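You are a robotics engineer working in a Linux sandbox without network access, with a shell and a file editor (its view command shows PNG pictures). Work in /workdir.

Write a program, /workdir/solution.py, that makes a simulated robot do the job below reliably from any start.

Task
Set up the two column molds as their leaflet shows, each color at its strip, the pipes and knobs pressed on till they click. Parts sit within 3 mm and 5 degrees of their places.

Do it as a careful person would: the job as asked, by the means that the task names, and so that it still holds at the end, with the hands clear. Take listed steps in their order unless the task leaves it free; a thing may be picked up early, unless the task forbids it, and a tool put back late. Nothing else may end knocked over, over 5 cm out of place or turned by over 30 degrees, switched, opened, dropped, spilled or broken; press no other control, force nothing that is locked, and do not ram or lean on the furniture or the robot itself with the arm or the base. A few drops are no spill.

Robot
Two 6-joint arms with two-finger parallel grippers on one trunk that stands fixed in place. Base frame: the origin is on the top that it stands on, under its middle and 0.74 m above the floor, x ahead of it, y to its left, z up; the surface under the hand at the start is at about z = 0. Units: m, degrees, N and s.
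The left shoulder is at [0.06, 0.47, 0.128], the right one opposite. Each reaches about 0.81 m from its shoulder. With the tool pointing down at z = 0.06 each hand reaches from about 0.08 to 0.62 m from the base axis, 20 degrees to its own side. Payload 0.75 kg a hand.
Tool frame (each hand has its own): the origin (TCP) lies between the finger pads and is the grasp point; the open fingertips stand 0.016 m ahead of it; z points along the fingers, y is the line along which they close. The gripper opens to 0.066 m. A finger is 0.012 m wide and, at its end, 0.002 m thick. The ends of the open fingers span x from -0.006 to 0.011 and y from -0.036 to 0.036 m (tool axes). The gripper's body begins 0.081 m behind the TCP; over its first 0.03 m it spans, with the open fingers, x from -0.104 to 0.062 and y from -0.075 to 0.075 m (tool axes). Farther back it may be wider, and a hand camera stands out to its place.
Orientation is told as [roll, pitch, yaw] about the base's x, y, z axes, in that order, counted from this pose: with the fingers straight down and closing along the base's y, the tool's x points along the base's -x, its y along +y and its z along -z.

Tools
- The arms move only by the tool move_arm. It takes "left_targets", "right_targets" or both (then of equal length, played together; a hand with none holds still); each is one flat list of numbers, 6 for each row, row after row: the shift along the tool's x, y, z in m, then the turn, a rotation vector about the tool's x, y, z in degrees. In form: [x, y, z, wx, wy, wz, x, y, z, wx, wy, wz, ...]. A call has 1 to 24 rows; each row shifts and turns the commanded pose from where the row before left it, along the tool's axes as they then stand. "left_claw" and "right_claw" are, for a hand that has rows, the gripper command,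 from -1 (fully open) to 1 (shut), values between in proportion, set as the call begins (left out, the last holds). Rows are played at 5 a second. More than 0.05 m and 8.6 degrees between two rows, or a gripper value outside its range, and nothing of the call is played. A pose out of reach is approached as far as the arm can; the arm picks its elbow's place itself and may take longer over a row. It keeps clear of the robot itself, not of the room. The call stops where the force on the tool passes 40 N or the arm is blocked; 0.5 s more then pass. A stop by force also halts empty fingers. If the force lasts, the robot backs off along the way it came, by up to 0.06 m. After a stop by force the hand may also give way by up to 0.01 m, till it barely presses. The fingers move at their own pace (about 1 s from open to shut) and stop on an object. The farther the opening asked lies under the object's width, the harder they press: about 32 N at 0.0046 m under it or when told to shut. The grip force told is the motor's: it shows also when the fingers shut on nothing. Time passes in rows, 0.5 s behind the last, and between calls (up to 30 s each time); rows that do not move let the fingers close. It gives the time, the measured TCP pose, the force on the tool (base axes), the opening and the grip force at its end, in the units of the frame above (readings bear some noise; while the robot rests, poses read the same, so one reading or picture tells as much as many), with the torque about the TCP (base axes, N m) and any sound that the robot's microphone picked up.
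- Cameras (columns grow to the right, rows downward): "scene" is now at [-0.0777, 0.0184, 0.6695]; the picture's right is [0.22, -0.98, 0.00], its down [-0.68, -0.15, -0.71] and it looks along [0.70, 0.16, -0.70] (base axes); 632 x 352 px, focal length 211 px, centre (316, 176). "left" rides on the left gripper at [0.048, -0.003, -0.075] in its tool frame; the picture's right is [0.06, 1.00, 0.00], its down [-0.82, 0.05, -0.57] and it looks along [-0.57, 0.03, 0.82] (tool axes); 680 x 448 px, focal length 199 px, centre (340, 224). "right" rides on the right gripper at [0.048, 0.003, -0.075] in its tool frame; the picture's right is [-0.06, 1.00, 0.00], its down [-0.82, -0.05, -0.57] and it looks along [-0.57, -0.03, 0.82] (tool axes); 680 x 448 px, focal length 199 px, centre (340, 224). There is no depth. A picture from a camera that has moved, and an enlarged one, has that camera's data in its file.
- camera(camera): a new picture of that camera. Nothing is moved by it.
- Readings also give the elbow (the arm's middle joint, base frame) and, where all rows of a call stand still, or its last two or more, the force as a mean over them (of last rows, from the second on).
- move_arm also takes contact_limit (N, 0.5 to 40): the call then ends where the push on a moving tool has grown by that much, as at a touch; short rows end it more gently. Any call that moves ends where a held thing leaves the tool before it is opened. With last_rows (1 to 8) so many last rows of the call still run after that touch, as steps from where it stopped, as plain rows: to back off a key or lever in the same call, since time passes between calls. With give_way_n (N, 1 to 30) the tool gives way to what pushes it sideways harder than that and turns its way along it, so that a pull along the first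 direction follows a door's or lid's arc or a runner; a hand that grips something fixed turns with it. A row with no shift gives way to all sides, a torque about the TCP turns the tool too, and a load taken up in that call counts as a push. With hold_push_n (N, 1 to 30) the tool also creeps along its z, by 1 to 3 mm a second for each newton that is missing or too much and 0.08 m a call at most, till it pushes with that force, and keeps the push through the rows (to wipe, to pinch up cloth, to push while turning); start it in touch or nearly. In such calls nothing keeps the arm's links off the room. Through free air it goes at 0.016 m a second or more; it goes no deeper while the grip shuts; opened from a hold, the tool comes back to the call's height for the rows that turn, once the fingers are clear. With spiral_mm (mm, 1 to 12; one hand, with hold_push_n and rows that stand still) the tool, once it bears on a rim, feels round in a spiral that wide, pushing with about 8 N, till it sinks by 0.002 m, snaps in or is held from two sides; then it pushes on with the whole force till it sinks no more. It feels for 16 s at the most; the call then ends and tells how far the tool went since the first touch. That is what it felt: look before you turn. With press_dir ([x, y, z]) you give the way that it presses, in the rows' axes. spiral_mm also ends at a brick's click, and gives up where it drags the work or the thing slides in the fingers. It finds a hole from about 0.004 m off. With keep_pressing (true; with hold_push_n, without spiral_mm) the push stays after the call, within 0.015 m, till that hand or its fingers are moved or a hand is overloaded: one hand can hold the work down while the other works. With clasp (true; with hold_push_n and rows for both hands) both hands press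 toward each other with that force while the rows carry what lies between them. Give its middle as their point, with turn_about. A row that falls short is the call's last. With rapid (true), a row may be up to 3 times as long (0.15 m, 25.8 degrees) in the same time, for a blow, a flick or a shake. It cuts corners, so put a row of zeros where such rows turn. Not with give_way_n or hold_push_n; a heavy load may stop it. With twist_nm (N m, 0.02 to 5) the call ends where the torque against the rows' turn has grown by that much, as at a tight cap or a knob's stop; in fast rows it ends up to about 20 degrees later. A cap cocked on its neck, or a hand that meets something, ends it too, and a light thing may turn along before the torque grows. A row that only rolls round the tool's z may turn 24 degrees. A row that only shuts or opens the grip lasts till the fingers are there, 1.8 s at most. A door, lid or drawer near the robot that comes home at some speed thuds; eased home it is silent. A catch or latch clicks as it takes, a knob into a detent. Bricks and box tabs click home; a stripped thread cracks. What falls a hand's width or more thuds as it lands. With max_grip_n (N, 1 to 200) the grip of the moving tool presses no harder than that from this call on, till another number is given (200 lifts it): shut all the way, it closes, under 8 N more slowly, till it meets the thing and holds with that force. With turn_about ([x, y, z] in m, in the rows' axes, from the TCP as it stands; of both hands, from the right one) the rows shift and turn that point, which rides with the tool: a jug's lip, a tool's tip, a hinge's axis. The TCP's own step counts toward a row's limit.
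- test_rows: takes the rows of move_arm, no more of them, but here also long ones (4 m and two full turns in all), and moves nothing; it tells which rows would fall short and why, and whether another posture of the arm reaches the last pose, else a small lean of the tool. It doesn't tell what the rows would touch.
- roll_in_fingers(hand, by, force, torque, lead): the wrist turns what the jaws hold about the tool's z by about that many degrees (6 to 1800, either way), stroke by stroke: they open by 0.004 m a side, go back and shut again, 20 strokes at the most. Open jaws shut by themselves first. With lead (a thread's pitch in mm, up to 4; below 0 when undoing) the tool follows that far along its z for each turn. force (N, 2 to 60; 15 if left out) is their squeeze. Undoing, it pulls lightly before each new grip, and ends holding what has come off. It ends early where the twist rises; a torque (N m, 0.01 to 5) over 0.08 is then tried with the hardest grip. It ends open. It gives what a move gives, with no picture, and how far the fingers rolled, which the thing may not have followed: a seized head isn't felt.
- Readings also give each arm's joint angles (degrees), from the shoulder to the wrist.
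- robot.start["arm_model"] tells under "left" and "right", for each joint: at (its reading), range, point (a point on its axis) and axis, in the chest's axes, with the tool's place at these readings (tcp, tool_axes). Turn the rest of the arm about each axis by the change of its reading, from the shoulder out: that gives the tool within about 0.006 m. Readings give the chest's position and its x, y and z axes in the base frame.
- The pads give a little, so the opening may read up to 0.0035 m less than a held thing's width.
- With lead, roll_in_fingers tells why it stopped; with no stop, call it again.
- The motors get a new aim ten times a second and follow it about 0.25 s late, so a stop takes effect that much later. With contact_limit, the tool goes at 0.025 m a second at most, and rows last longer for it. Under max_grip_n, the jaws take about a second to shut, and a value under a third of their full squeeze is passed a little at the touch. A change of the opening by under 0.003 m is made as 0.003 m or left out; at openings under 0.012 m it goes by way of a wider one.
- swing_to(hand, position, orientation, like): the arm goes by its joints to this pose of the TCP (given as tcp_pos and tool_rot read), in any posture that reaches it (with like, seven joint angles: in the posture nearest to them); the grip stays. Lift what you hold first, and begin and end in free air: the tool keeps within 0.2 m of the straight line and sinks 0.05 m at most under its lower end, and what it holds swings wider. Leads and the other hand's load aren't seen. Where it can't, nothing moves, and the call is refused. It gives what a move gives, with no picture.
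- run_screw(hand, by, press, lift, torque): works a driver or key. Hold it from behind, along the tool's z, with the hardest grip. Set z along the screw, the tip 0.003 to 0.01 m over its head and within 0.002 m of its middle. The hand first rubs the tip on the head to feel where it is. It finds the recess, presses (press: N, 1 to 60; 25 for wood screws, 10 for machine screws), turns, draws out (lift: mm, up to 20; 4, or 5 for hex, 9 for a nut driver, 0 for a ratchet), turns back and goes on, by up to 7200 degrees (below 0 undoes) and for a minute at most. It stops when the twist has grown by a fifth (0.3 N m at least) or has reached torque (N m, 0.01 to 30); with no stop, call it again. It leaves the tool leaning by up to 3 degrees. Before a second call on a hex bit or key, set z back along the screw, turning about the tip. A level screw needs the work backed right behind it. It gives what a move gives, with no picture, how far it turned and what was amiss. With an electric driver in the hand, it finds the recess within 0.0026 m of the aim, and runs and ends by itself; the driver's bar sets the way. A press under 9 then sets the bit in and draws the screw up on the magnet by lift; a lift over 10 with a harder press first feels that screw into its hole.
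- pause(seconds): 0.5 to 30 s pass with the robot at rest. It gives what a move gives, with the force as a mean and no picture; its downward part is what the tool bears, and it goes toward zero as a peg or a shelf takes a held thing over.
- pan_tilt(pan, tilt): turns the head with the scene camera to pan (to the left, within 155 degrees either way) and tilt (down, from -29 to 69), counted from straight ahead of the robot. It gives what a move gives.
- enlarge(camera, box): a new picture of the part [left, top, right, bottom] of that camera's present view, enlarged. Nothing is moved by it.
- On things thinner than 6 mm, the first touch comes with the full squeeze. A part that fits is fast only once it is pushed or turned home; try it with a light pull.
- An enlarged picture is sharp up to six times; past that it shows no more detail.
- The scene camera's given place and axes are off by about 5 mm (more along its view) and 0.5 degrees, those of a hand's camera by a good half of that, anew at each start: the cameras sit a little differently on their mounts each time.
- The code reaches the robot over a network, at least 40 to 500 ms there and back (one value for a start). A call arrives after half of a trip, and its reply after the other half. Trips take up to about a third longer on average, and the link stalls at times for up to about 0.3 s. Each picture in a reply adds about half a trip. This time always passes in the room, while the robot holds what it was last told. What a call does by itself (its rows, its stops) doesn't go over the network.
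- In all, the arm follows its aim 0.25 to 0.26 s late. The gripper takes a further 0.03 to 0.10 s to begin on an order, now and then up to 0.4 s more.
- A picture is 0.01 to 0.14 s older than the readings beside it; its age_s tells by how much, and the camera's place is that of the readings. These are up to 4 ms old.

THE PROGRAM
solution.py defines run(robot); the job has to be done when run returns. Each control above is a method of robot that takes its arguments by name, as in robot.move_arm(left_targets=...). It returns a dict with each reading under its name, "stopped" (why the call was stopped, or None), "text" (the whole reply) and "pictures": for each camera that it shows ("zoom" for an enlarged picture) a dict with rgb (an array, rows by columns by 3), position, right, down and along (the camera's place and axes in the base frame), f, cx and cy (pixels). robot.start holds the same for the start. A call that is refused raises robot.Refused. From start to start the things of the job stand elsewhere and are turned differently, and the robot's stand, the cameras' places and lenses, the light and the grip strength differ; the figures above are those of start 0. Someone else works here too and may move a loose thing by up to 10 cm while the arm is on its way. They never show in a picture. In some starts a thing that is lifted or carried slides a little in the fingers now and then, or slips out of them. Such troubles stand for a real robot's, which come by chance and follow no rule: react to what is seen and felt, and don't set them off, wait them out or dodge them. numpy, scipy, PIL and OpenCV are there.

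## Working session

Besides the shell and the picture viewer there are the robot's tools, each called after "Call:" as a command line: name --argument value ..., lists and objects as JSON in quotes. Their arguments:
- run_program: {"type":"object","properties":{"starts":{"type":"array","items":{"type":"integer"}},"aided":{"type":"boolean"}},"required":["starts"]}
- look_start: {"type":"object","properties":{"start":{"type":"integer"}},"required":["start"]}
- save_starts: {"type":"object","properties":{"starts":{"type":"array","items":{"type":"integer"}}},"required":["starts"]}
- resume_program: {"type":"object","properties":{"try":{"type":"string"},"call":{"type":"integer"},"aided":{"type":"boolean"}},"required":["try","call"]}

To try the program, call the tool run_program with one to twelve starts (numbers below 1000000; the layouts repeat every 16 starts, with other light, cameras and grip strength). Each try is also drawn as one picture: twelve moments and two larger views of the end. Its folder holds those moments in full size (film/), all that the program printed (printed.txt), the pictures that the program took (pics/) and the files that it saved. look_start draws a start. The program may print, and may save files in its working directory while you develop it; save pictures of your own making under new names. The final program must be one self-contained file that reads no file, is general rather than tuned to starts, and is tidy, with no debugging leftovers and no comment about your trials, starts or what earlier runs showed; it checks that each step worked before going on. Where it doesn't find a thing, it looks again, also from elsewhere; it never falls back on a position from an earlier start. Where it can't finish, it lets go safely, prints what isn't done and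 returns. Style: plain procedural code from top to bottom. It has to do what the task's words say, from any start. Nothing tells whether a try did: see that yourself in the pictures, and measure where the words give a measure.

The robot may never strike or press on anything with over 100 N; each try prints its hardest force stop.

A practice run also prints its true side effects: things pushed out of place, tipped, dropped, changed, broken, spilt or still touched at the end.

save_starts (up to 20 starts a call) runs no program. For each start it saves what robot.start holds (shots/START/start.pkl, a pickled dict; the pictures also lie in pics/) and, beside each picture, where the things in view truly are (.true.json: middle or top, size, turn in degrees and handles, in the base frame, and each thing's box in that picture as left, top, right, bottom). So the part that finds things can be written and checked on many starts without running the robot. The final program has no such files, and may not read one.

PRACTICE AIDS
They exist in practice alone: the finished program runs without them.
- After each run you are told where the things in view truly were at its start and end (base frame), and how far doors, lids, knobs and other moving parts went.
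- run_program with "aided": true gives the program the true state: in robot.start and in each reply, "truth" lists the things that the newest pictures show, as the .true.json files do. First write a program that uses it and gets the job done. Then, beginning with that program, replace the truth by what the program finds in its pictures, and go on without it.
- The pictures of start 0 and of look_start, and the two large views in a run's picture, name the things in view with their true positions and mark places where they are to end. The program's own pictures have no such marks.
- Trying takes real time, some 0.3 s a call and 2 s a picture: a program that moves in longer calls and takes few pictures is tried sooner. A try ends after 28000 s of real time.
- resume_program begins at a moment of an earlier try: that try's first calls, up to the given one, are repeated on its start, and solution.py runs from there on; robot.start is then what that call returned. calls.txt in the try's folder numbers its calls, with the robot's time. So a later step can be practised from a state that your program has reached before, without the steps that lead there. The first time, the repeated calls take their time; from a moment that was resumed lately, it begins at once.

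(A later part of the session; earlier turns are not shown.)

```bash
cd /workdir; cat src/p5_plan.py
```

```text
# ---------------------------------------------------------------- keeping clear


def distance_to(points, bodies):
    """Distance from each point to the nearest of the bodies, taken as solid; below zero inside."""
    nearest = np.ones(points.shape[:-1])
    for body in bodies:
        local = (points - body.T[:3, 3]) @ body.T[:3, :3]
        if body.kind in ("stand", "bar"):
            size = surface(body.kind).max(0)
            pieces = [np.abs(local - UP * size[2] / 2) - size * [1, 1, 0.5]]
        else:
            radial = np.hypot(local[..., 0], local[..., 1])
            pieces = [np.stack([radial - radius, np.abs(local[..., 2] - height / 2) - height / 2], -1)
                      for radius, height in CYLINDERS[body.kind]]
        for beyond in pieces:
            nearest = np.minimum(nearest, length(np.maximum(beyond, 0)) + np.minimum(beyond.max(-1), 0))
    return nearest


def box_points(low, high):
    """Points on the edges and faces of a box."""
    axes = [np.linspace(a, b, int((b - a) / 0.018) + 2) for a, b in zip(low, high)]
    points = np.array(list(product(*axes)))
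    return points[((points == low) | (points == high)).any(1)]


@lru_cache(maxsize=16)
def hand_points(opening):
    """Points of the fingers, and of the rest of the hand, in tool axes."""
    finger = np.vstack([FINGER[:4] + share * (FINGER[4:] - FINGER[:4]) for share in (0, 0.15, 0.3, 0.5, 0.75, 1)])
    bulk = [box_points(*box) for box in (FINGER_RAIL, *HAND_BOXES)]
    bulk += on_both_fingers(box_corners(*FINGER_CARRIAGE), opening)
    return np.vstack(on_both_fingers(finger, opening)), np.vstack(bulk)


def distance_to_room(points):
    """Distance from each point to the leaflets, the wall, the head's pole and what else lies on the table."""
    x, y, z = np.moveaxis(points, -1, 0)
    row, column = (np.clip(((axis - grid[0]) / GRID_STEP + 0.5).astype(int), 0, len(grid) - 1)
                   for axis, grid in ((x, GRID_X), (y, GRID_Y)))
    leaflets = np.maximum(before_backdrop(points), z - LEAFLET_HEIGHT)
    clutter = np.hypot(world.clutter[row, column], np.maximum(z - CLUTTER_HEIGHT, 0))
    return np.min([leaflets, world.wall - 0.01 - y, np.hypot(x, y) - 0.05, clutter], 0)


def distance_to_link(points, start, end):
    start, way = start[:, None], (end - start)[:, None]
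    share = np.clip(((points - start) * way).sum(-1) / (way * way).sum(-1), 0, 1)
    return length(points - start - share[..., None] * way)


def clearance(arm, q, opening, bodies, targets=None, load=None):
    """The least room that the arm has at each of the joint angles q; load is a held part's points in tool axes.

    With targets, the fingers are guided by sight: they may all but touch those, and their other room counts threefold.
    """
    T, joints, _ = chain(arm, q + arm.offsets)
    T, (shoulder, _, elbow, wrist, _, _) = arm.correction @ T, carry(arm.correction, joints)
    fingers, bulk = (carry(T, points) for points in hand_points(round(opening, 3)))
    shares = np.linspace(0, 1, 7)[:, None]
    links = np.concatenate([elbow[:, None] + shares * (wrist - elbow)[:, None],
                            wrist[:, None] + 0.06 * shares[::3] * T[:, None, :3, 2]], 1)
    hand = bulk if load is None else np.concatenate([bulk, carry(T, load)], 1)

    def room(points, obstacles):
        return np.min([distance_to(points, obstacles), distance_to_room(points), points[..., 2]], (0, 2))

    rooms = [room(fingers, bodies) * (1 if targets is None else 3), 100 * distance_to(fingers, targets or []).min(1),
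             room(hand, bodies + (targets or [])) - 0.002, room(links, bodies) - 0.045]
    rooms.append(distance_to_link(hand, elbow, wrist + 0.2 * (elbow - wrist)).min(1) - 0.03)
    rooms.append(distance_to_link(hand, shoulder - 0.1 * UP, elbow).min(1) - 0.07)
    parked = world.arms["left" if arm.side == "right" else "right"].shoulder[1]
    rooms.append(np.abs(hand[..., 1] - parked).min(1) - 0.1)
    return np.min(rooms, 0)


def is_held(body):
    return any(arm.held is body for arm in world.arms.values())


def known_bodies(without=None):
    """The stand and all parts whose place is known and that are not in a hand."""
    return [body for body in [world.stand, *world.parts]
            if body.T is not None and body is not without and not is_held(body)]


def load_of(arm):
    return None if arm.held is None else carry(arm.in_hand, surface(arm.held.kind))


def route(arm, goal, margin):
    """Joint angles to pass through on a way to goal with this much room, found by growing a tree from each end."""
    bodies, load, ends = known_bodies(), load_of(arm), np.array([arm.q, goal])
    at_ends = clearance(arm, ends, arm.opening, bodies, load=load)
    scale = np.array([0.5, 0.5, 0.4, 0.25, 0.25, 0.12])

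    def clear(start, end):
        q = np.linspace(start, end, int(length((end - start) * scale) / 0.015) + 2)
        needed = np.minimum(margin, (at_ends - 0.003 + 0.15 * length((q[:, None] - ends) * scale)).min(1))
        return all(np.all(clearance(arm, q[i::4], arm.opening, bodies, load=load) > needed[i::4])
                   for i in range(min(4, len(q))))

    trees = [[[arm.q]], [[goal]]]
    path = [arm.q, goal] if clear(arm.q, goal) else None
    for attempt in range(400):
        if path:
            break
        mine, other = trees[attempt % 2], trees[1 - attempt % 2]
        if attempt < 80:
            raised = ends[0] + world.random.random() * (ends[1] - ends[0]) - np.array([0, 12, 8, 0, 0, 0]) * DEG
            q = np.clip(raised + world.random.normal(size=6) * 10 * DEG, JOINT_LOW, JOINT_HIGH)
        else:
            q = world.random.uniform(JOINT_LOW, JOINT_HIGH)
        branch = min(mine, key=lambda nodes: length((nodes[-1] - q) * scale))
        q = branch[-1] + (q - branch[-1]) * min(1.0, 0.15 / length((q - branch[-1]) * scale))
        if clear(branch[-1], q):
            mine.append(branch + [q])
            facing = min(other, key=lambda nodes: length((nodes[-1] - q) * scale))
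            if clear(q, facing[-1]):
                path = (mine[-1] + facing[::-1])[::1 - 2 * (attempt % 2)]
    short, at = [], 0
    while path and at < len(path) - 1:
        at = next(i for i in range(len(path) - 1, at, -1) if i == at + 1 or clear(path[at], path[i]))
        short.append(path[at])
    return short


def travel(arm, goal):
    """Takes the arm through free air to the joint angles goal."""
    if np.isnan(goal).any():
        raise Trouble("a pose is out of reach")
    if arm.q[2] < JOINT_LOW[2] - 5 * DEG:
        rise(arm)
    elif arm.adrift:
        swing(arm, arm.q + lag_at(arm, arm.q)[0])
    arm.correction = arm.mounting
    stops = [arm.q] + (route(arm, goal, 0.03) or route(arm, goal, 0.018))
    if len(stops) == 1:
        raise Trouble("there is no clear way for the arm")
    slowing = goal + (stops[-2] - goal) * min(0.5, 2 * DEG / (np.abs(stops[-2] - goal).max() + 1e-9))
    aims = [aim_for(arm, q, q) for q in stops[1:-1]]
    aims += [aim_for(arm, q, stops[-2]) for q in (slowing, (slowing + 3 * goal) / 4, goal)]
    arrived = drive(arm, aims, 0.04 if arm.held is None else 0.03)
    miss = twist_between(tool_pose(arm), tool_pose(arm, goal))
    note("  travel", len(stops) - 1, miss[:3] / DEG, miss[3:] * 1000)  #D
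    if not arrived or length(miss[:3]) > 6 * DEG or length(miss[3:]) > 0.02:
        arm.adrift = True
        raise Trouble("the arm was stopped on its way")


# ---------------------------------------------------------------- choosing grasps


def turns_about_axis(kind):
    """The turns after which a part fits its place just the same."""
    return pose(R=spin(2, np.arange(0, 360, 180 if kind == "bar" else 15) * DEG))


def hold_for(kind, T):
    if kind == "screen" and lean(T) > 45 * DEG:
        return HOLDS["fallen screen"]
    if kind == "bar" and lean(T) > 45 * DEG:
        return HOLDS["bar on edge" if lean(T) < 135 * DEG else "overturned bar"]
    return HOLDS[kind]


def opening_for(hold):
    return hold.width + 2 * hold.spare


def grasps_for(kind, hold, makeshift):
    """Tool poses in a part's frame, and their costs. Those along the first index differ by a turn that doesn't matter.

    Makeshift grasps only serve to move a part on the table. The bar is then also taken off its middle, or with the
    hand leaning away from what stands beside it. A screen is installed with little tilt, which keeps its disc in view.
    """
    tilts = np.arange(-180, 180, 7.5)
    variants = [(pose(), 0, 0)]
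    if hold is HOLDS["bar on edge"]:
        variants = [(pose([0, y, (BAR_HEIGHT + LUG_HEIGHT) / 2], spin(1, 90 * DEG)) @ turn, 0, 20 * abs(y))
                    for y in (0, -0.019, 0.019, -0.072, 0.072) for turn in turns_about_axis(kind)]
    elif hold is HOLDS["overturned bar"]:
        variants = [(pose([0, y, 0]), 0, 0) for y in (-0.06, 0.06)]
    elif hold is HOLDS["fallen screen"]:
        variants = [(pose(z * UP), 0, 20 * abs(z)) for z in (0, -0.045, -0.025, 0.02, 0.04)]
    elif makeshift and kind == "bar":
        variants += [(pose([0, y, 0]), 0, 20 * abs(y)) for y in (-0.03, 0.03, -0.06, 0.06)]
        variants += [(pose(0.00015 * abs(roll) * UP), roll, abs(roll) / 8) for roll in (-8, 8, -15, 15)]
    elif makeshift and kind in ("cup", "knob"):
        variants += [(pose((height_of(kind) - 2 * hold.height) * UP), 0, 0.5)]
    tilt_costs = np.minimum(((np.abs(tilts) - hold.tilt) / 25) ** 2, 2 if makeshift else np.inf)
    tilt_costs += AWKWARD * ((tilts < -25) | (tilts > 10)) * (kind == "screen" and not makeshift)
    grasps, costs = [], []
    for frame, roll, cost in variants:
        R = spin(2, 90 * DEG) @ spin(1, tilts * DEG) @ spin(0, roll * DEG) @ TOOL_DOWN
        grasps.append(frame @ pose(hold.height * UP - R @ [PINCH_X, 0, hold.depth], R))
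        costs.append(cost + tilt_costs)
    return turns_about_axis(kind)[:, None] @ np.concatenate(grasps), np.concatenate(costs)


def way_out(tool):
    """The direction nearest to upward in which open fingers leave what lies between them."""
    return unit(UP - tool[..., :3, 1] * tool[..., 2:3, 1])


def share_of_stand_in_view(arm, q):
    camera = world.cameras[arm.side]
    seen = carry(inverse(tool_pose(arm, q) @ arm.lens) @ world.stand.T, surface("stand"))
    return in_frame(camera, camera.centre + camera.f * seen[..., :2] / np.maximum(seen[..., 2:], 1e-4)).mean(-1)


def pose_costs(arm, tools, hold, target, lift):
    """How awkward it is to come down by lift to each tool pose; infinite where it can't be done.

    Once the target is in the hand, less room will do: it seldom sits there just as planned.
    """
    stages = np.array([joints_for(arm, shifted(tools, share * lift * way_out(tools))) for share in (0, 0.4, 1)])
    usable = ~np.isnan(stages).any((0, -1)) & (tools[..., 2, 2] < -0.4) & (np.abs(tools[..., 2, 1]) < 0.82)
    costs = np.full(usable.shape, np.inf)
    if usable.any():
        q = stages[:, usable]
        bodies, targets = known_bodies(world.part), [target] * (arm.held is None)
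        room = np.min([clearance(arm, stage, opening_for(hold), bodies, targets) for stage in q], 0)
        margin = np.minimum(q - JOINT_LOW, JOINT_HIGH - q).min(0)
        awkward = 4 * ramp(room, 0.02, 0.005) ** 2 + 2 * (ramp(margin, 10 * DEG, 0) ** 2).sum(-1)
        awkward += 0.4 * q[0, :, 3] ** 2 + 0.1 * q[0, :, 5] ** 2 + 6 * tools[usable][:, 2, 1] ** 2
        awkward += 3 * ramp(q[..., 2].max(0), 125 * DEG, 155 * DEG) ** 2
        if distance_to(target.T[:3, 3] * [1, 1, 0], [world.stand]) < 0.001:
            awkward += 20 * ramp(share_of_stand_in_view(arm, q[-1]), 0.7, 0.1) ** 2
        possible = (room > 0.006) & (margin.min(-1) > 0) if targets else room > 0.002
        costs[usable] = np.where(possible, awkward, np.inf)
    return costs


def ways_to_take(kind, start, makeshift=False):
    """For each arm, the grasps that can take a part from start, with their costs. Either end of a pipe will do."""
    hold, ways = hold_for(kind, start), []
    grasps, grasp_costs = grasps_for(kind, hold, makeshift)
    for arm, T in product(world.arms.values(), [start, flipped(kind, start)] if kind == "pipe" else [start]):
        costs = pose_costs(arm, T @ grasps, hold, new_body(kind, T), HOVER) + grasp_costs + 0.5 * (not arm.sightings)
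        costs += 0.5 * world.setbacks * world.random.random(costs.shape)
        possible = np.isfinite(costs.min(0))
        if possible.any():
            ways.append(Record(kind=kind, arm=arm, hold=hold, start=T,
                               grasps=grasps[:, possible], costs=costs[:, possible]))
    return ways


def plan_move(ways, goal, lift):
    """The best of these ways to take a part that lets it be set down at goal. Its cost is infinite if there is none."""
    plans = [Record(cost=np.inf)]
    for way in ways:
        costs = way.costs + pose_costs(way.arm, goal @ way.grasps, way.hold, new_body(way.kind, goal), lift).min(0)
        grasp = way.grasps[np.unravel_index(costs.argmin(), costs.shape)]
        plans.append(Record(arm=way.arm, hold=way.hold, start=way.start, grasp=grasp, goal=goal, cost=costs.min()))
    return min(plans, key=lambda plan: plan.cost)


def free_places():
    """Places on the table with much room around them, the nearest to the stand first."""
    places = TABLE[::8, ::8].reshape(-1, 3)
    places = places[(places[:, 0] > 0.14) & (np.abs(places[:, 1] - 0.1) < 0.35)] + 0.01 * UP
    room = np.minimum(distance_to(places, known_bodies(world.part)), distance_to_room(places))
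    order = np.argsort(0.25 * length(places - world.stand.T[:3, 3]) - np.minimum(room, 0.09))
    return [places[i] * [1, 1, 0] for i in order if room[i] > 0.04]


def lies_free(kind, T):
    points = carry(T, surface(kind))
    return min(distance_to(points, known_bodies(world.part)).min(), distance_to_room(points).min()) > 0.015


def spots_at(place, kind, T):
    """The poses in which a part at the pose T could be set down at this place, none more overturned than it is.

    A fallen bar can't be turned all the way back in one grasp. It is set down leaning, so that it tips onto its lugs.
    """
    rests = rest_poses(kind)[:1] if kind == "bar" else rest_poses(kind)
    turns = (0, 90) if kind in ("bar", "pipe") else (0, 90, 180, 270)
    spots = [pose(place, spin(2, turn * DEG)) @ rest for rest in rests if lean(rest) < lean(T) + 5 * DEG
             for turn in (turns[:1] if looks_same_turned(kind, rest) else turns)]
    leanings = [pose()]
    if hold_for(kind, T) is HOLDS["bar on edge"]:
        leanings = [tipped(kind, degrees) for degrees in (37, -37)]
    elif hold_for(kind, T) is HOLDS["overturned bar"]:
        propped = pose([0, -BAR_HALF_LENGTH, 0], spin(0, 65 * DEG)) @ pose([0, BAR_HALF_LENGTH, -LUG_HEIGHT])
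        leanings = turns_about_axis(kind) @ propped
    return [spot @ leaning for spot in spots if lies_free(kind, spot) for leaning in leanings]


def onward_cost(kind, T, goal, lift):
    """What it costs to bring a part on from T to goal, if need be after righting it where it lies."""
    T = level(T) if kind == "bar" else T
    cost = plan_move(ways_to_take(kind, T), goal, lift).cost
    if cost < AWKWARD or lean(T) < 45 * DEG:
        return cost
    ways, place = ways_to_take(kind, T, makeshift=True), middle_of(new_body(kind, T)) * [1, 1, 0]
    righted = [spot for spot in spots_at(place, kind, T) if lean(spot) < lean(T) - 45 * DEG]
    return min([cost] + [12 * lean(T) + plan_move(ways, spot, HOVER).cost for spot in righted])


def plan_for(part, goal, lift):
    """The best move of a part to goal or, if that is awkward, to a place or side from which it can be brought on."""
    best = plan_move(ways_to_take(part.kind, part.T), goal, lift)
    ways = ways_to_take(part.kind, part.T, makeshift=True) if best.cost > AWKWARD else []
    for count, place in enumerate(free_places()[::3]):
        if not ways or best.cost < 6 + 3 * max(count - 3, 0):
            break
        for spot in spots_at(place, part.kind, part.T):
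            plan = plan_move(ways, spot, HOVER)
            if plan.cost < best.cost:
                plan.cost += onward_cost(part.kind, spot, goal, lift)
                best = plan if plan.cost < best.cost else best
    return best
```

```bash
cd /workdir; cat src/p7_handle.py src/p8_job.py
```

```text
# ---------------------------------------------------------------- fine motion


def glide(arm, goal, pace=0.012, touching=False, **options):
    """Moves the tool along a straight line to the pose goal; with a contact limit, as far as that lets it."""
    start = tool_pose(arm)
    way = twist_between(start, goal)
    count = int(length(way[3:]) / pace) + 1
    q = joints_for(arm, np.array([nudged(start, way * (i + 1) / count) for i in range(count)]))
    if np.isnan(q).any():
        raise Trouble("a pose is out of reach")
    aims = [aim_for(arm, now, last) for now, last in zip(q, [arm.q, *q])]
    arrived = drive(arm, aims, pace + 0.004, touching, **options)
    note("  glide", twist_between(tool_pose(arm), goal)[:3] / DEG, twist_between(tool_pose(arm), goal)[3:] * 1000)  #D
    if not arrived and not touching:
        raise Trouble("the hand met something")


def steer(arm, offset, goal, gap, tolerance, turn_tolerance=3 * DEG):
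    """Brings the frame that rides at offset on the tool to gap above goal.

    It is lined up so that lowering the shoulder alone, which disturbs the other joints least, lands it on goal.
    Tells whether the hand stayed free.
    """
    weights = 1 / np.array([1.2 * DEG, 1.2 * DEG, turn_tolerance / 2, 0.0002, 0.0002, 0.0002])
    reluctance = np.diag(1 / (np.array([3, 100, 0.6, 0.8, 1, 2]) * DEG))
    for attempt in range(11):
        T = tool_pose(arm) @ offset
        J, error = jacobian(arm, arm.q, T[:3, 3]), twist_between(T, goal)
        left = error - J[:, 1] * error[5] / J[5, 1]
        miss, height = length(left[3:5]), -error[5]
        note("  steer", left[:3] / DEG, left[3:5] * 1000, height * 1000)  #D
        level = length(left[:2]) < 1.3 * DEG * (1 + attempt / 5) and abs(left[2]) < turn_tolerance
        if miss < tolerance * (1 + attempt / 5) and level and abs(height - gap) < 0.0025:
            break
        A, b = np.vstack([J * weights[:, None], reluctance]), np.r_[error * weights, np.zeros(6)]
        step = np.linalg.lstsq(A, b, rcond=None)[0]
        step[1] += gap / J[5, 1]
        step[1] *= abs(step[1] * J[5, 1]) > 0.002
        step *= np.abs(step) > 0.04 * DEG
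        if not drive(arm, [aim_for(arm, arm.q + 0.85 * step)], pace=0.006):
            return False
    return True


def lower_shoulder(arm, height):
    """Lowers the held part's foot towards this height by the shoulder alone, with the other joints unstrained."""
    foot = (tool_pose(arm) @ arm.in_hand)[:3, 3]
    q = arm.q + np.eye(6)[1] * (height - foot[2]) / jacobian(arm, arm.q, foot)[5, 1]
    drive(arm, [aim_for(arm, q)], pace=0.003, touching=True)


def press(arm, offset, goal, force):
    """Pushes the frame at offset straight down with about this force, in line with goal. Returns its height."""
    T = tool_pose(arm) @ offset
    q = joints_for(arm, shifted(goal, UP * (T[2, 3] - goal[2, 3])) @ inverse(offset))
    q = arm.q if np.isnan(q).any() else q
    torque, (sag, play) = -force * jacobian(arm, arm.q, T[:3, 3])[5], lag_at(arm, q)
    drive(arm, [q + sag + torque / STIFFNESS + play * np.clip(torque, -1, 1)], pace=0.004, touching=True)
    note("  press", force, twist_between(goal, tool_pose(arm) @ offset)[:3] / DEG, twist_between(goal, tool_pose(arm) @ offset)[3:] * 1000, arm.force, world.clicked)  #D
    return (tool_pose(arm) @ offset)[2, 3]


def back_off(arm):
    """Draws the fingers away from what is between them, or lifts what they hold clear, as far as the arm reaches."""
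    tool, distance = tool_pose(arm), HOVER
    if arm.held is not None:
        while distance < 0.14 and distance_to(carry(tool, load_of(arm)) + distance * UP, known_bodies()).min() < 0.008:
            distance += 0.02
    for share in (1, 0.85, 0.7, 0.4):
        goal = shifted(tool, share * distance * way_out(tool))
        if not np.isnan(joints_for(arm, goal)).any():
            return glide(arm, goal, 0.008)


# ---------------------------------------------------------------- picking up


def look_at_loose(arm, part, reach):
    """Refits a loose part in the hand's picture. Tells whether it was there.

    From the head, a fallen part may have been seen the wrong way up, so the other ways are tried as well.
    """
    before, others, fits = part.T, known_bodies(part), []
    view = hand_view(arm, points_of(part), reach + 0.01)
    for part.T in [before, *lookalikes(part)] if part.fell and reach > 0.01 else [before]:
        fit_on_table(view, part, others, reach, 3 * DEG, give=0.002)
        note("look", part.kind, twist_between(before, part.T)[:3] / DEG, twist_between(before, part.T)[3:] * 1000, part.support, part.shown, outline_agrees(view, part))  #D
        keep("look" + "f" * int(part.T[:3, 2] @ before[:3, 2] < 0.95), view, [part], others)  #D
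        if part.shown >= 20 and part.support > HOLDS[part.kind].support - 0.05 * min(len(part.refuted), 2):
            agreement = (0.2 + holes_agree(view, part, others)) * outline_agrees(view, part)
            fits.append(((part.support - 0.6) * part.shown * agreement, part.T))
    part.T = max(fits, key=lambda entry: entry[0])[1] if fits else before
    if part.T[:3, 2] @ before[:3, 2] < 0.9:
        part.colouring = 0
        raise Trouble("it lies another way up")
    return bool(fits)


def confirm(arm, part, reach):
    if not look_at_loose(arm, part, reach):
        refute(part)
        raise Trouble("it was not where it had been seen")


def fits_in_hand(arm, view, swing=0.0, slide=0.0):
    """Two fits of the held part, as (support, pose): swung and slid this far in the fingers, and the best near that."""
    part, tool, others, fits = arm.held, tool_pose(arm), known_bodies(), []
    pinch, start = pose([PINCH_X, 0, arm.hold.depth]), arm.in_hand @ pose(-slide * UP)
    shifts = np.linspace(-0.009, 0.009, 19)
    swings, x, z = (grid.ravel() for grid in np.meshgrid(np.linspace(-12, 12, 17) * DEG, shifts, shifts))
    poses = tool @ pinch @ pose(np.c_[x, 0 * x, z], spin(1, swing + swings)) @ inverse(pinch) @ start
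    part.T = poses[len(poses) // 2]
    for part.T in (part.T, poses[edge_scores(view, part, poses, others).argmax()]):
        freedom = loose(part, np.array([1, 3, 2]) * DEG, 0.002, tool[:3, :3])
        fit([view], [part], [freedom], others, sigmas=(2.5, 1.5, 1, 1))
        fits.append((part.support, part.T))
    return fits


def look_in_hand(arm, view=None):
    """Measures how the held part sits between the fingers, where it may have slid or swung."""
    part, tool, before = arm.held, tool_pose(arm), arm.in_hand
    part.T = tool @ before
    points = points_of(part)
    view = view or hand_view(arm, points, 0.015)
    (support, T), moved = fits_in_hand(arm, view)
    fits = [(0.6, tool @ before), (support + 0.05, T), moved]
    if max(support for support, _ in fits) < 0.82:
        view = hand_view(arm, points, 0.05)
        changes = [(swing * DEG, 0) for swing in (-45, -30, -15, 15, 30, 45)]
        changes += [(0, slide) for slide in np.arange(0.014, height_of(part.kind) - arm.hold.height, 0.012)]
        fits += [(support - 0.1, T) for change in changes for support, T in fits_in_hand(arm, view, *change)]
    part.support, part.T = max(fits, key=lambda entry: entry[0])
    arm.in_hand = inverse(tool) @ part.T
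    note("in hand", part.kind, twist_between(before, arm.in_hand)[:3] / DEG, twist_between(before, arm.in_hand)[3:] * 1000, [f[0] for f in fits[1:]], part.shown, arm.opening)  #D
    keep("hand", view, [part])  #D


def pick_up(part, plan):
    """Takes a part by the planned grasp, guided by the hand's camera, and lifts it."""
    arm, hold = plan.arm, plan.hold

    def grasp(gap):
        return shifted(part.T @ plan.grasp, gap * way_out(part.T @ plan.grasp))

    part.T = plan.start
    set_grip(arm, opening_for(hold))
    travel(arm, joints_for(arm, grasp(HOVER)))
    confirm(arm, part, 0.014)
    glide(arm, grasp(0.028))
    confirm(arm, part, 0.005)
    steer(arm, pose(), grasp(0.022), 0.002, 0.0015, 1.5 * DEG)
    glide(arm, grasp(0.005), 0.006)
    look_at_loose(arm, part, 0.004)
    steer(arm, pose(), grasp(0), 0, 0.0012, 1.5 * DEG)
    arm.hold, arm.in_hand = hold, inverse(tool_pose(arm)) @ part.T
    set_grip(arm, 0, hold.force)
    note("gripped", arm.opening, twist_between(inverse(plan.grasp), arm.in_hand)[:3] / DEG, twist_between(inverse(plan.grasp), arm.in_hand)[3:] * 1000)  #D
    if not holds(arm):
        set_grip(arm, opening_for(hold))
        part.colouring = np.inf
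        raise Trouble("the fingers missed it")
    arm.in_hand[1, 3] -= carry(arm.in_hand @ plan.grasp, [PINCH_X, 0, hold.depth])[1]
    arm.held, arm.tries, arm.taken_at = part, 0, tool_pose(arm)
    part.origin, part.delivered, part.doubtful, part.refuted = part.T, False, False, []
    back_off(arm)
    look_in_hand(arm)


# ---------------------------------------------------------------- setting down


def stage(arm, goal, lift, slant=0.0):
    """Carries the held part to lift above goal, turned as suits the arm. Returns that turn, in the part's frame.

    A slant about the pinch lets one edge dip into a hole first, which then guides the rest like a funnel.
    That edge should face the shoulder, towards which the hand drifts as it sinks.
    """
    part, hold = arm.held, arm.hold
    pinch = pose(R=spin(2, np.arctan2(-arm.in_hand[1, 0], arm.in_hand[1, 1])))
    slants = [pinch @ pose(R=spin(1, angle)) @ inverse(pinch) for angle in {slant, -slant}]
    turns = np.concatenate([turns_about_axis(part.kind) @ T for T in slants])
    tools = goal @ turns @ inverse(arm.in_hand)
    costs = pose_costs(arm, shifted(tools, 0.004 * UP), hold, new_body(part.kind, goal), lift - 0.004)
    costs += 20 * (goal @ turns)[:, :2, 2] @ unit(goal[:2, 3] - arm.shoulder[:2]) * bool(slant)
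    if not np.isfinite(costs.min()):
        raise Trouble("it can't be set down as it is held")
    travel(arm, joints_for(arm, shifted(tools[costs.argmin()], lift * UP)))
    return turns[costs.argmin()]


def release(arm):
    """Takes the strain off and opens the fingers."""
    part, hold = arm.held, arm.hold
    drive(arm, [aim_for(arm, arm.q)], pace=0.004, touching=True)
    part.T, part.colouring, arm.held = tool_pose(arm) @ arm.in_hand, np.inf, None
    set_grip(arm, opening_for(hold), hold.force)


def set_down(arm, goal):
    """Sets the held part on the table."""
    part = arm.held
    goal = goal @ stage(arm, goal, HOVER)
    look_in_hand(arm)
    glide(arm, shifted(goal, 0.008 * UP) @ inverse(arm.in_hand))
    if steer(arm, arm.in_hand, goal, 0.005, 0.004):
        lower_shoulder(arm, goal[2, 3] - 0.004)
    release(arm)
    part.T, part.fell = goal, part.fell and lean(goal) > 30 * DEG
    back_off(arm)


def put_back(arm):
    """Returns the hand to where it took its part, lowers that till it rests, and opens the fingers."""
    travel(arm, joints_for(arm, shifted(arm.taken_at, HOVER * way_out(arm.taken_at))))
    look_in_hand(arm)
    resting = arm.held.origin @ inverse(arm.in_hand)
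    let_go(arm, arm.taken_at if np.isnan(joints_for(arm, resting)).any() else resting)


def let_go(arm, goal):
    glide(arm, shifted(goal, 0.02 * UP))
    glide(arm, shifted(goal, -0.003 * UP), 0.004, touching=True, contact_limit=15)
    release(arm)
    back_off(arm)


def part_for(kind, colour):
    """The part of this kind that is placed at the strip of this colour."""
    return next(part for part in world.parts if part.placed and part.kind == kind and part.seat == colour)


def nominal_pose(kind, colour):
    return world.stand.T @ pose([0, world.seats.get(colour, 0), SEATS[kind].height])


def entry_pose(kind, colour):
    """The pose in which a part is about to enter its place, from where the parts below it truly are."""
    T = nominal_pose(kind, colour)
    if kind == "cup":
        return shifted(T, RECESS_DEPTH * UP)
    if kind == "bar":
        tips = [carry(part_for("screen", seat).T, ROD_LENGTH * UP) for seat in sorted(world.seats, key=world.seats.get)]
        along = tips[1] - tips[0]
        return pose(np.mean(tips, 0) - 2 * ROD_TAPER * UP, spin(2, np.arctan2(-along[0], along[1])))
    below = part_for(SEATS[kind].onto, colour)
    return pose(carry(below.T, height_of(below.kind) * UP), T[:3, :3])


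def staging_height(kind, colour):
    return entry_pose(kind, colour)[2, 3] - SEATS[kind].height + SEATS[kind].staging


def locate_rod(screen, view):
    """Finds where a screen's rod stands in its pipe, if the view shows its tip from above."""
    nominal, others, eye = nominal_pose("screen", screen.seat), known_bodies(screen), view.T[:3, 3]
    tip = carry(screen.T, ring(ROD_RADIUS, ROD_LENGTH, 1)[:, :3])
    if min(unit(tip[0] - eye) @ np.c_[-UP, view.T[:3, 2]]) < 0.8:
        return
    if hidden(tip, eye, blockers(view, others)).any() or not in_frame(view, project(view, tip)).all():
        return
    shifts = level_grid(0.003, 0.00027)
    scores = edge_scores(view, screen, shifted(nominal, shifts), others) - length(shifts) / 0.002
    screen.T = shifted(nominal, shifts[scores.argmax()])
    fit([view], [screen], [loose(screen, 1e-5, [0.0005, 0.0005, 1e-5])], others, sigmas=(1.5, 1, 1))
    note("rod", screen.seat, (screen.T[:3, 3] - nominal[:3, 3]) * 1000, screen.shown, screen.support)  #D
    keep("rod", view, [screen], others)  #D


def look_at_work(arm, newcomer=None):
    """Measures the hand camera's pose, the placed parts and the held part in one picture."""
    built = [part for part in world.parts if part.placed]
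    for part in built:
        if part.kind in ("cup", "pipe"):
            part.T = nominal_pose(part.kind, part.seat)
    if arm.held is not None:
        arm.held.T = tool_pose(arm) @ arm.in_hand
    view = hand_view(arm, points_of(world.stand, *built, *filter(None, [arm.held])))
    slacks = [(part, 4 if part is newcomer else 1) for part in built if part.kind != "screen"]
    parts = [(part, [0.001, 0.001, 0.004 * slack], [0.0004 * slack, 0.0004 * slack, 0.0001]) for part, slack in slacks]
    if not sight_stand(arm, view, parts=parts):
        raise Trouble("the stand was not where it had been seen")
    if arm.held is not None:
        look_in_hand(arm, view)
        view.riders[1] = (arm.held, inverse(arm.lens) @ arm.in_hand)
    for part in built:
        if part.kind == "screen":
            locate_rod(part, view)


def height_held(arm):
    return (tool_pose(arm) @ arm.in_hand)[2, 3]


def dips_in(arm, entry, final):
    """Lowers the held part gently from entry towards final. Tells whether it went in, not held up or turned aside."""
    part, top = arm.held, entry[2, 3]
    for stroke in (0.005, 0.008):
        lower_shoulder(arm, top - stroke)
        if height_held(arm) < top - 0.003:
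            break
        if stroke == 0.008 or (part.kind == "screen" and height_held(arm) > top - 0.001):
            return False
    look_in_hand(arm)
    miss = twist_between(entry, part.T)[3:]
    note("dip", part.kind, twist_between(entry, part.T)[:3] / DEG, miss * 1000, arm.force)  #D
    if miss[2] > -0.002 or length(miss[:2]) > 0.004 or lean(part.T) > lean(entry) + 3 * DEG:
        return False
    if top - final[2, 3] < 0.015:
        return True
    for goal in (shifted(entry, -0.012 * UP), shifted(final, 0.005 * UP)):
        if goal[2, 3] < height_held(arm) - 0.003:
            glide(arm, goal @ inverse(arm.in_hand), 0.004, touching=True)
        if height_held(arm) > goal[2, 3] + 0.005:
            return False
    return True


def enter(arm, colour, turn):
    """Lines the held part up over its place and lowers it most of the way in. Returns the pose in which it is to end.

    If it keeps landing on the rim, it is aimed farther and farther round the measured place.
    """
    kind, home = arm.held.kind, nominal_pose(arm.held.kind, colour)
    gap = 0.005 + CUP_RADIUS * lean(turn)
    for attempt in range(10):
        look_at_work(arm)
        glide(arm, shifted(entry_pose(kind, colour) @ turn, (gap + 0.004) * UP) @ inverse(arm.in_hand), 0.006)
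        look_at_work(arm)
        aside = spin(2, 2.4 * attempt) @ [0.0006 * max(attempt - 1, 0) ** 0.5, 0, 0]
        entry = shifted(entry_pose(kind, colour) @ turn, aside)
        final = home @ turn if kind == "screen" else shifted(entry, UP * (home[2, 3] - entry[2, 3]))
        lined_up = steer(arm, arm.in_hand, entry, gap + 0.001, 0.0006, (0.4 if kind == "bar" else 5) * DEG)
        if lined_up and dips_in(arm, entry, final):
            note("entry", kind, attempt)  #D
            return final
        note("no entry", kind, attempt, twist_between(entry, tool_pose(arm) @ arm.in_hand)[3:] * 1000, arm.force)  #D
        glide(arm, shifted(entry, SEATS[kind].staging * UP) @ inverse(arm.in_hand), 0.006)
    raise Trouble("it doesn't go in")


def press_home(arm, final):
    """Presses the held part down, harder and harder, till it clicks."""
    for attempt in range(3):
        for force in PRESS_FORCES:
            if world.clicked:
                return
            if press(arm, arm.in_hand, final, force) < final[2, 3] - 0.005:
                break
        if world.clicked:
            return
        drive(arm, [aim_for(arm, arm.q)], pace=0.004, touching=True)
        look_at_work(arm)
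    raise Trouble("it doesn't click")


def install(arm, colour):
    """Puts the held part into its place, lets go and checks that it sits there."""
    part, seat = arm.held, SEATS[arm.held.kind]
    home = nominal_pose(part.kind, colour)
    arm.tries, world.clicked = arm.tries + 1, False
    turn = stage(arm, home, staging_height(part.kind, colour), seat.slant)
    for other in loose_parts():
        other.delivered = False
    part.delivered, part.seat = True, colour
    world.turn = turn; checkpoint("in", part.kind + str(colour))  #D
    final = enter(arm, colour, turn)
    if part.kind == "screen":
        steer(arm, arm.in_hand, final, 0.004, 0.0006)
    for stroke in (0.001, 0.004):
        lower_shoulder(arm, final[2, 3] - stroke)
        if height_held(arm) < final[2, 3] + 0.0015:
            break
    note("lowered", twist_between(final, tool_pose(arm) @ arm.in_hand)[3:] * 1000, arm.force)  #D
    if seat.clicks:
        press_home(arm, final)
    release(arm)
    let_go_at = part.T
    part.T, part.placed, part.support = final if part.kind in ("bar", "knob") else home, True, 0.0
    back_off(arm)
    look_at_work(arm, part)
    note("placed", part.kind, colour, twist_between(home, part.T)[3:] * 1000, lean(part.T) / DEG, part.support)  #D
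    if not seat.clicks and not sits_in_place(part):
        part.T, part.placed = let_go_at, False
        raise Trouble("it is not seen to sit in its place")


# ---------------------------------------------------------------- the job


def begin(robot):
    """Sets up what is known at the start."""
    vars(world).clear()
    vars(world).update(robot=robot, clicked=False, random=np.random.default_rng(0), part=None, setbacks=0, seats={},
                       head_error=pose(), head_direction=None, stand=new_body("stand", None))
    world.cameras = {name: new_view(picture, None) for name, picture in robot.start["pictures"].items()}
    world.arms = {side: new_arm(side, robot.start) for side in ("right", "left")}
    world.parts = [new_body(kind, None, colour) for kind, colour in PARTS]
    for arm in world.arms.values():
        measure_lens(arm, robot.start["pictures"][arm.side])


def steps_left():
    """The steps from the first one on whose part is not in its place."""
    done = [(part.kind, part.seat) for part in world.parts if part.placed]
    return list(dropwhile(done.__contains__, STEPS))


def advance(kind, colour):
    """Brings a part to its place, or else to where it can be taken there from."""
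    choices = [part for part in world.parts
               if part.kind == kind and part.colour in (colour, "grey", "tan") and not part.placed]
    survey(choices)
    if steps_left()[:1] != [(kind, colour)]:
        return
    for arm in world.arms.values():
        if arm.held is not None:
            return install(arm, colour) if arm.tries == 1 and arm.held.kind == kind else put_back(arm)
    if kind == "cup" and any(part.placed and part.seat == colour for part in world.parts):
        raise Trouble(f"the {colour} mold has been knocked out of its recess")
    goal, lift = nominal_pose(kind, colour), staging_height(kind, colour) + 0.008
    found = [part for part in choices if part.T is not None]
    for world.part in sorted(found, key=lambda part: length(part.T[:3, 3] - goal[:3, 3])):
        plan = plan_for(world.part, goal, lift)
        if plan.cost < np.inf:
            break
    else:
        refute(world.part)
        raise Trouble("it can't be reached")
    note("plan", kind, colour, plan.arm.side, np.arctan2(plan.grasp[2, 0], -plan.grasp[2, 2]) / DEG, plan.cost, plan.goal is goal)  #D
    learn_arm(plan.arm)
    pick_up(world.part, plan)
    return install(plan.arm, colour) if plan.goal is goal else set_down(plan.arm, plan.goal)


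def succeeds(action, *arguments):
    """Runs an action and tells whether it went without trouble, a refused call or a fit that has no solution."""
    try:
        action(*arguments)
    except (Trouble, world.robot.Refused, ValueError) as trouble:
        if isinstance(trouble, ValueError): note("EXC", _tb.format_exc()[-900:])  #D
        print(f"Trouble: {trouble}")
        note("TROUBLE", trouble)  #D
        return False
    return True


def run(robot):
    begin(robot)
    attempts, setbacks = Counter(), Counter()
    while steps_left() and attempts[steps_left()[0]] < ATTEMPTS:
        step = steps_left()[0]
        if not attempts[step]: checkpoint(*step)  #D
        attempts[step] += 1
        world.setbacks = setbacks[step]
        if not succeeds(advance, *step):
            setbacks[step] += 1
            for arm in world.arms.values():
                if not is_parked(arm):
                    succeeds(back_off, arm)
        if not steps_left():
            succeeds(survey)
    for arm in world.arms.values():
        if arm.held is not None and not succeeds(put_back, arm) and arm.held is not None:
            tool = tool_pose(arm)
            succeeds(let_go, arm, shifted(tool, -carry(tool, load_of(arm))[:, 2].min() * UP))
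        succeeds(park, arm)
    missing = [" ".join(filter(None, (colour, kind))) for kind, colour in steps_left()]
    print("Not done: " + ", ".join(missing) if missing else "Both molds are set up.")
```

```bash
cd /workdir; cat src/p6_look.py
```

```text
# ---------------------------------------------------------------- looking with the head


def take_view(camera, T, points=None, spare=0.01):
    """A picture from a camera at the pose T, enlarged to the points and spare room around them."""
    if points is None:
        return new_view(world.robot.camera(camera=camera)["pictures"][camera], T)
    whole = world.cameras[camera]
    whole.T = T
    pixels, distance = np.clip(project(whole, points), 0, whole.size), length(points - T[:3, 3]).min()
    low, high = pixels.min(0), pixels.max(0)
    share = max(((high - low + 2 * spare * whole.f / distance) / whole.size).max(), 0.00035 * whole.f / distance, 1 / 6)
    size = whole.size * min(share, 1)
    corner = np.clip((low + high - size) / 2, 0, whole.size - size)
    box = [int(round(x)) for x in (*corner, *(corner + size))]
    return new_view(world.robot.enlarge(camera=camera, box=box)["pictures"]["zoom"], T)


def points_of(*bodies):
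    return np.vstack([carry(body.T, surface(body.kind)) for body in bodies])


def turn_head(pan, tilt):
    world.robot.pan_tilt(pan=pan, tilt=tilt)
    world.head_as_read = camera_pose(world.robot.camera(camera="scene")["pictures"]["scene"])


def head_view(points=None, spare=0.01):
    return take_view("scene", world.head_as_read @ world.head_error, points, spare)


def judge_find(body, view, known):
    """Fits a body near its pose and returns the merit of that, which is less where a false find is likely."""
    reach = 0.024 if body.kind == "pipe" else 0.012
    swing = 180 * DEG if body.kind == "screen" else 12 * DEG
    merit = fit_on_table(view, body, known, reach, swing, give=0.004 if body is world.stand else 0.0005)
    merit -= 0.15 * sum(is_like(body.T, wrong) for wrong in body.refuted)
    return merit - 0.15 * (length(body.T[:3, 3] - world.stand.T[:3, 3]) > 0.38)


def lies_as_usual(kind, T):
    return kind == "pipe" or lean(T) < 10 * DEG


def search(body, overview, look=head_view):
    """Finds a body where it was, where it was to go or where its colour shows. Returns the merit of the find.

    A body that is not found keeps its last pose, since it may be hidden there.
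    """
    known, best = known_bodies(body), Record(evidence=0, merit=0, T=body.T)
    least = 0.4 if body.T is None and not body.refuted else 0.5
    expected = [] if body.T is None else [body.T]
    if body.delivered:
        expected.append(nominal_pose(body.kind, body.seat))
    untried = expected + guesses(overview, body.kind, body.colour, known)[:9]
    while untried:
        sights = np.array([colour_centre(body, T) for T in untried]) - overview.T[:3, 3]
        near = length(np.cross(unit(sights), sights[0])) < 0.02
        rivals, untried = list(compress(untried, near)), list(compress(untried, ~near))
        view = look(points_of(*(new_body(body.kind, T) for T in rivals)), 0.03)
        for body.T in rivals:
            merit = judge_find(body, view, known)
            plausibility = 1 if body.fell or lies_as_usual(body.kind, body.T) else 0.4
            evidence = (merit - least) * body.shown / view.f * plausibility * outline_agrees(view, body)
            note("search", body.kind, body.colour, middle_of(body), lean(body.T) / DEG, merit, body.support, evidence * 1000)  #D
            possible = any(is_like(body.T, T) for T in expected) or distance_to(points_of(body), known).min() > -0.004
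            if evidence > best.evidence and possible:
                best = Record(evidence=evidence, merit=merit, T=body.T)
                keep("search", view, [body], known)  #D
        if best.merit > 0.97 or (best.merit > 0.68 and lies_as_usual(body.kind, best.T)):
            break
    body.T = best.T
    if best.merit:
        body.colouring = colour_score(overview, body.kind, body.colour, body.T) * (look is head_view)
    return best.merit


def refute(part):
    """Forgets a part's pose, and has later searches doubt it."""
    part.T, part.refuted = None, part.refuted + [part.T]


def is_like(T, other):
    return length(T[:3, 3] - other[:3, 3]) < 0.01 and T[:3, 2] @ other[:3, 2] > 0.95


def find_stand(overview):
    """Finds the stand, takes it as the measure of the head camera's error, and reads the colours of its strips."""
    stand = world.stand
    if not search(stand, overview):
        return False
    view = head_view(points_of(stand), 0.02)
    freedom = loose(view, 0.5 * DEG, 0.005)
    view.T, stand.T = level(stand.T) @ inverse(stand.T) @ view.T, level(stand.T)
    fit([view], [stand], [freedom, loose(stand, [1e-5, 1e-5, 0.1], [0.02, 0.02, 1e-5])])
    world.head_error = inverse(world.head_as_read) @ view.T
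    strips = carry(stand.T, colour_marks("stand", None)[1][1]).reshape(2, -1, 3)
    side = np.argmax(sample(view, colour_maps(view)["pink"] - colour_maps(view)["blue"], strips).mean(1)) * 2 - 1
    world.seats = {"pink": side * SEAT_OFFSET, "blue": -side * SEAT_OFFSET}
    note("stand", stand.T[:3, 3], stand.support, twist_between(pose(), world.head_error), world.seats)  #D
    return True


def follow_stand(overview):
    """Checks that the stand is where it was, or else finds it and what is built on it. Tells whether it was seen."""
    stand, before = world.stand, world.stand.T
    built = [(part, inverse(before) @ part.T) for part in world.parts if part.placed]
    view = head_view(points_of(stand), 0.02)
    fit([view], [stand], [loose(stand, [1e-5, 1e-5, 0.02], [0.003, 0.003, 1e-5])], known_bodies(stand))
    note("follow", twist_between(before, stand.T), stand.support)  #D
    seen = stand.support > 0.7
    if not seen:
        stand.T = before
        for part, _ in built:
            part.T = None
        seen = search(stand, overview)
    shift = length(points_of(stand) - carry(before, surface("stand"))).max()
    stand.T = level(stand.T) if shift > 0.002 else before
    for part, T in built:
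        part.T = stand.T @ T
    if shift > 0.005:
        for arm in world.arms.values():
            arm.sightings = []
    return seen


def level(T):
    """The nearest pose flat on the table."""
    return pose(T[:3, 3] * [1, 1, 0], spin(2, np.arctan2(T[1, 0], T[0, 0])))


def sits_in_place(part):
    miss = part.T[:3, 3] - nominal_pose(part.kind, part.seat)[:3, 3]
    return part.support > 0.65 and part.shown > 15 and length(miss) < 0.003 and lean(part.T) < 4 * DEG


def look_in_place(part):
    """Takes a part that left the fingers over its place as placed if, and only if, the head sees it sit there."""
    before, part.T, part.placed = part.T, nominal_pose(part.kind, part.seat), True
    view = head_view(points_of(part))
    fit([view], [part], [loose(part, 0.005, [0.001, 0.001, 0.0003])], known_bodies(part))
    note("in place?", part.kind, part.support, part.shown, (part.T - nominal_pose(part.kind, part.seat))[:3, 3] * 1000)  #D
    keep("place", view, [part], known_bodies(part))  #D
    if not sits_in_place(part):
        part.T, part.placed = before, False


def loose_parts():
    return [part for part in world.parts if not part.placed and not is_held(part)]


def follow_parts(overview):
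    """Checks that the cups sit in the stand and that the loose parts are where they were, and searches for the rest.

    A doubtful find counts only after all clear ones, and only till the next look, so that it can't mask another part.
    """
    for part in [cup for cup in world.parts if cup.placed and cup.kind == "cup"] + loose_parts():
        if part.delivered and not SEATS[part.kind].clicks:
            look_in_place(part)
    for part in loose_parts():
        part.T = None if part.doubtful else part.T
    for part in loose_parts():
        if part.T is not None and colour_score(overview, part.kind, part.colour, part.T) < part.colouring - 0.15:
            note("lost", part.kind, part.colour, colour_score(overview, part.kind, part.colour, part.T), part.colouring)  #D
            search(part, overview)
    for last_chance in (False, True):
        for part in loose_parts():
            if part.T is None:
                part.doubtful = search(part, overview) < 0.63
                part.T = None if part.doubtful and not last_chance else part.T


def survey(needed=()):
    """With the arms aside, brings the places of the stand and the loose parts up to date.

    Looks again with the head turned otherwise, and then with the hands, until one of the needed parts is found.
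    """
    for arm in world.arms.values():
        park(arm)
    area, stand_seen = box_corners([0.03, -0.3, 0], [0.66, 0.58, 0]), False
    for direction in HEAD_DIRECTIONS:
        if direction != world.head_direction:
            world.head_direction = direction
            turn_head(*direction)
        whole, overview = head_view(), head_view(area)
        if world.stand.T is None:
            map_surroundings(whole, [])
            if not find_stand(overview):
                continue
            whole.T = overview.T = world.head_as_read @ world.head_error
        elif not follow_stand(overview):
            continue
        stand_seen = True
        follow_parts(overview)
        map_surroundings(whole, known_bodies())
        keep("overview", overview, known_bodies())  #D
        if not needed or any(part.T is not None for part in needed):
            return
    if not stand_seen:
        raise Trouble("the stand can't be seen")
    search_by_hand(needed)


def is_parked(arm):
    return np.abs(arm.q - PARKED).max() < 5 * DEG


def park(arm):
    """Takes an arm up and aside: as long as nothing has been located, straight up first."""
    if not is_parked(arm) and world.stand.T is None:
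        rise(arm)
        drive(arm, [aim_for(arm, PARKED)])
    elif not is_parked(arm):
        travel(arm, PARKED)


# ---------------------------------------------------------------- looking with a hand


def hand_view(arm, points=None, spare=0.01):
    view = take_view(arm.side, tool_pose(arm) @ arm.lens, points, spare)
    view.riders = [(new_body("fingers", None, opening=arm.opening), inverse(arm.lens))]
    if arm.held is not None:
        view.riders.append((arm.held, inverse(arm.lens) @ arm.in_hand))
    return view


def measure_lens(arm, picture):
    """Finds the hand camera's true place from the outline of the fingers in its picture."""
    fingers = new_body("fingers", pose(UP), opening=arm.opening)
    view = new_view(picture, fingers.T @ arm.lens)
    light = np.exp(view.tones[..., :1] - np.percentile(view.tones[..., 0], 80))
    view.tones = (np.clip(light, 0.33, 0.6) * [4, 0, 0]).astype(np.float32)
    freedom = loose(view, 0.1 * DEG, 0.004)
    view.T = shifted(view.T, -view.T[:3, :2] @ best_shift(view, [fingers], 20)[0] * 0.1 / view.f)
    fit([view], [fingers], [freedom])
    note("lens", arm.side, twist_between(freedom.start, view.T) * 1000, fingers.support)  #D
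    if fingers.support > 0.6:
        arm.lens, arm.lens_doubt = inverse(fingers.T) @ view.T, 0.0007
    arm.lens_guess = arm.lens


def calibrate(arm):
    """Fits the joints' offsets, the arm's mounting and its camera's place to the sightings of the stand.

    A sighting that is at odds with the others is dropped.
    """
    q, seen, weights = (np.array(column) for column in zip(*arm.sightings))
    spread = np.repeat([2.5 * DEG, 0.3 * DEG, 0.01, 0.004, 0.3 * DEG, arm.lens_doubt], [6, 3, 2, 1, 3, 3])

    def model(x):
        x = x * spread
        return x[:6], nudged(pose(arm.shoulder), x[6:12]) @ pose(-arm.shoulder), nudged(arm.lens_guess, x[12:])

    def misses(x):
        offsets, mounting, lens = model(x)
        T = mounting @ chain(arm, q + offsets)[0] @ lens
        turns = Rotation.from_matrix(seen[:, :3, :3] @ np.swapaxes(T[:, :3, :3], 1, 2)).as_rotvec()
        scaled = (weights @ np.c_[turns, seen[:, :3, 3] - T[:, :3, 3]][..., None]).ravel()
        return np.r_[scaled / (1 + (scaled / 3) ** 2) ** 0.25, x]

    result = least_squares(misses, np.zeros(18), method="lm")
    discord = length(result.fun[:-18].reshape(-1, 6))
    if len(q) > 3 and discord.max() > 4:
        note("dropped", discord)  #D
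        arm.sightings.pop(discord.argmax())
        return calibrate(arm)
    arm.offsets, arm.mounting, arm.lens = model(result.x)
    arm.correction = arm.mounting
    note("calibrated", arm.side, len(q), result.x[:9] * spread[:9] / DEG, result.x[9:12] * spread[9:12] * 1000, result.x[12:15] * spread[12:15] / DEG, result.x[15:] * spread[15:] * 1000, np.sqrt(np.mean(result.fun**2)))  #D


def sight_stand(arm, view, turn=0.4 * DEG, shift=0.002, parts=()):
    """Finds a hand camera's true pose from the stand, and on the way refits the given (part, turn, shift).

    Tells whether the stand was made out.
    """
    stand, start = world.stand, view.T
    bodies = [stand] + [part for part, _, _ in parts]
    others = [body for body in known_bodies() if not any(body is own for own in bodies)]
    free = [loose(view, turn, shift)] + [loose(*entry) for entry in parts]
    turn_view_onto(view, bodies, turn, shift, others)
    information = fit([view], bodies, free, others, sigmas=(6, 4, 2.5, 1.5, 1, 1) if turn > DEG else (3, 2, 1.5, 1, 1))
    note("sight", twist_between(start, view.T)[:3] / DEG, twist_between(start, view.T)[3:] * 1000, [(b.kind, b.shown, b.support) for b in bodies])  #D
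    keep("sight", view, bodies, others)  #D
    if stand.support < 0.5 or sum(body.shown * body.support for body in bodies) < 30 or stand.shown < 15:
        for entry in free:
            entry.thing.T = entry.start
        return False
    information[:6, :6] -= 0.99 * free[0].weight
    doubt = np.linalg.inv(information)[:6, :6] + np.diag(np.r_[np.full(3, 0.15 * DEG), np.full(3, 0.0007)] ** 2)
    view.sighting = (arm.q, view.T, np.linalg.cholesky(np.linalg.inv(doubt)).T)
    arm.correction = view.T @ inverse(tool_pose(arm) @ arm.lens) @ arm.correction
    return True


def lookouts(arm, points, near, far, room):
    """Many joint angles from which the hand's camera sees the points past the fingers, from near to far away."""
    q = world.random.uniform(JOINT_LOW + 5 * DEG, JOINT_HIGH - 5 * DEG, (150000, 6))
    T = arm.mounting @ chain(arm, q + arm.offsets)[0] @ arm.lens
    seen = (points - T[:, None, :3, 3]) @ T[:, :3, :3]
    across, down = np.moveaxis(seen[..., :2] / np.maximum(seen[..., 2:], 1e-3), 2, 0)
    sight = points.mean(0) - T[:, :3, 3]
    good = np.all((np.abs(across) < 1.1) & (down > -0.95) & (down < -0.15), 1) & (unit(sight)[:, 2] < -0.65)
    q = q[good & (length(sight) > near) & (length(sight) < far) & (np.abs(q[:, 3]) < 70 * DEG)][:400]
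    return q[clearance(arm, q, arm.opening, known_bodies(), load=load_of(arm)) > room] if len(q) else q


def learn_arm(arm):
    """Calibrates an arm by looking at the stand from several sides, unless that has been done."""
    if len(arm.sightings) >= 6:
        return
    corners = carry(world.stand.T, box_corners([-0.04, -0.09, STAND_HEIGHT], [0.04, 0.09, STAND_HEIGHT])[::2])
    choices, visited = lookouts(arm, corners, 0.17, 0.33, 0.05), []
    cups = [(part, 1e-4, [0.0004, 0.0004, 0.0001]) for part in world.parts if part.placed and part.kind == "cup"]
    while len(arm.sightings) < 6:
        if len(visited) == 12 or not len(choices):
            arm.sightings = []
            raise Trouble("the hand's camera can't make out the stand")
        if visited:
            q = choices[length((choices[:, None] - visited) * [3, 1.5, 1.5, 1, 1, 0.6]).min(1).argmax()]
        else:
            q = choices[length((choices - np.median(choices, 0)) * [1, 1, 1, 2, 1, 1]).argmin()]
        visited.append(q)
        travel(arm, q)
        rough = len(arm.sightings) >= 3 or sight_stand(arm, hand_view(arm), 4 * DEG, 0.01, cups)
        view = hand_view(arm, corners, 0.02)
        if rough and sight_stand(arm, view, 0.95 * DEG, 0.005, cups) and world.stand.support > 0.8:
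            arm.sightings.append(view.sighting)
            calibrate(arm)


def search_by_hand(needed):
    """Looks for one of the needed parts with the hands' cameras, over one patch of the table after the other."""
    for ahead, aside in product((0.11, -0.14), (0, 0.24, -0.24)):
        patch = world.stand.T[:3, 3] + [ahead, aside, 0]
        arm = world.arms["left" if patch[1] > 0 else "right"]
        learn_arm(arm)
        choices = lookouts(arm, patch[None], 0.22, 0.35, 0.04)
        if len(choices):
            travel(arm, choices[np.argmax(unit(tool_pose(arm, choices)[:, :3, 3] - patch)[:, 2])])
            overview = hand_view(arm)
            found = any(search(part, overview, partial(hand_view, arm)) for part in needed)
            park(arm)
            if found:
                return
    raise Trouble("it can't be found")
```

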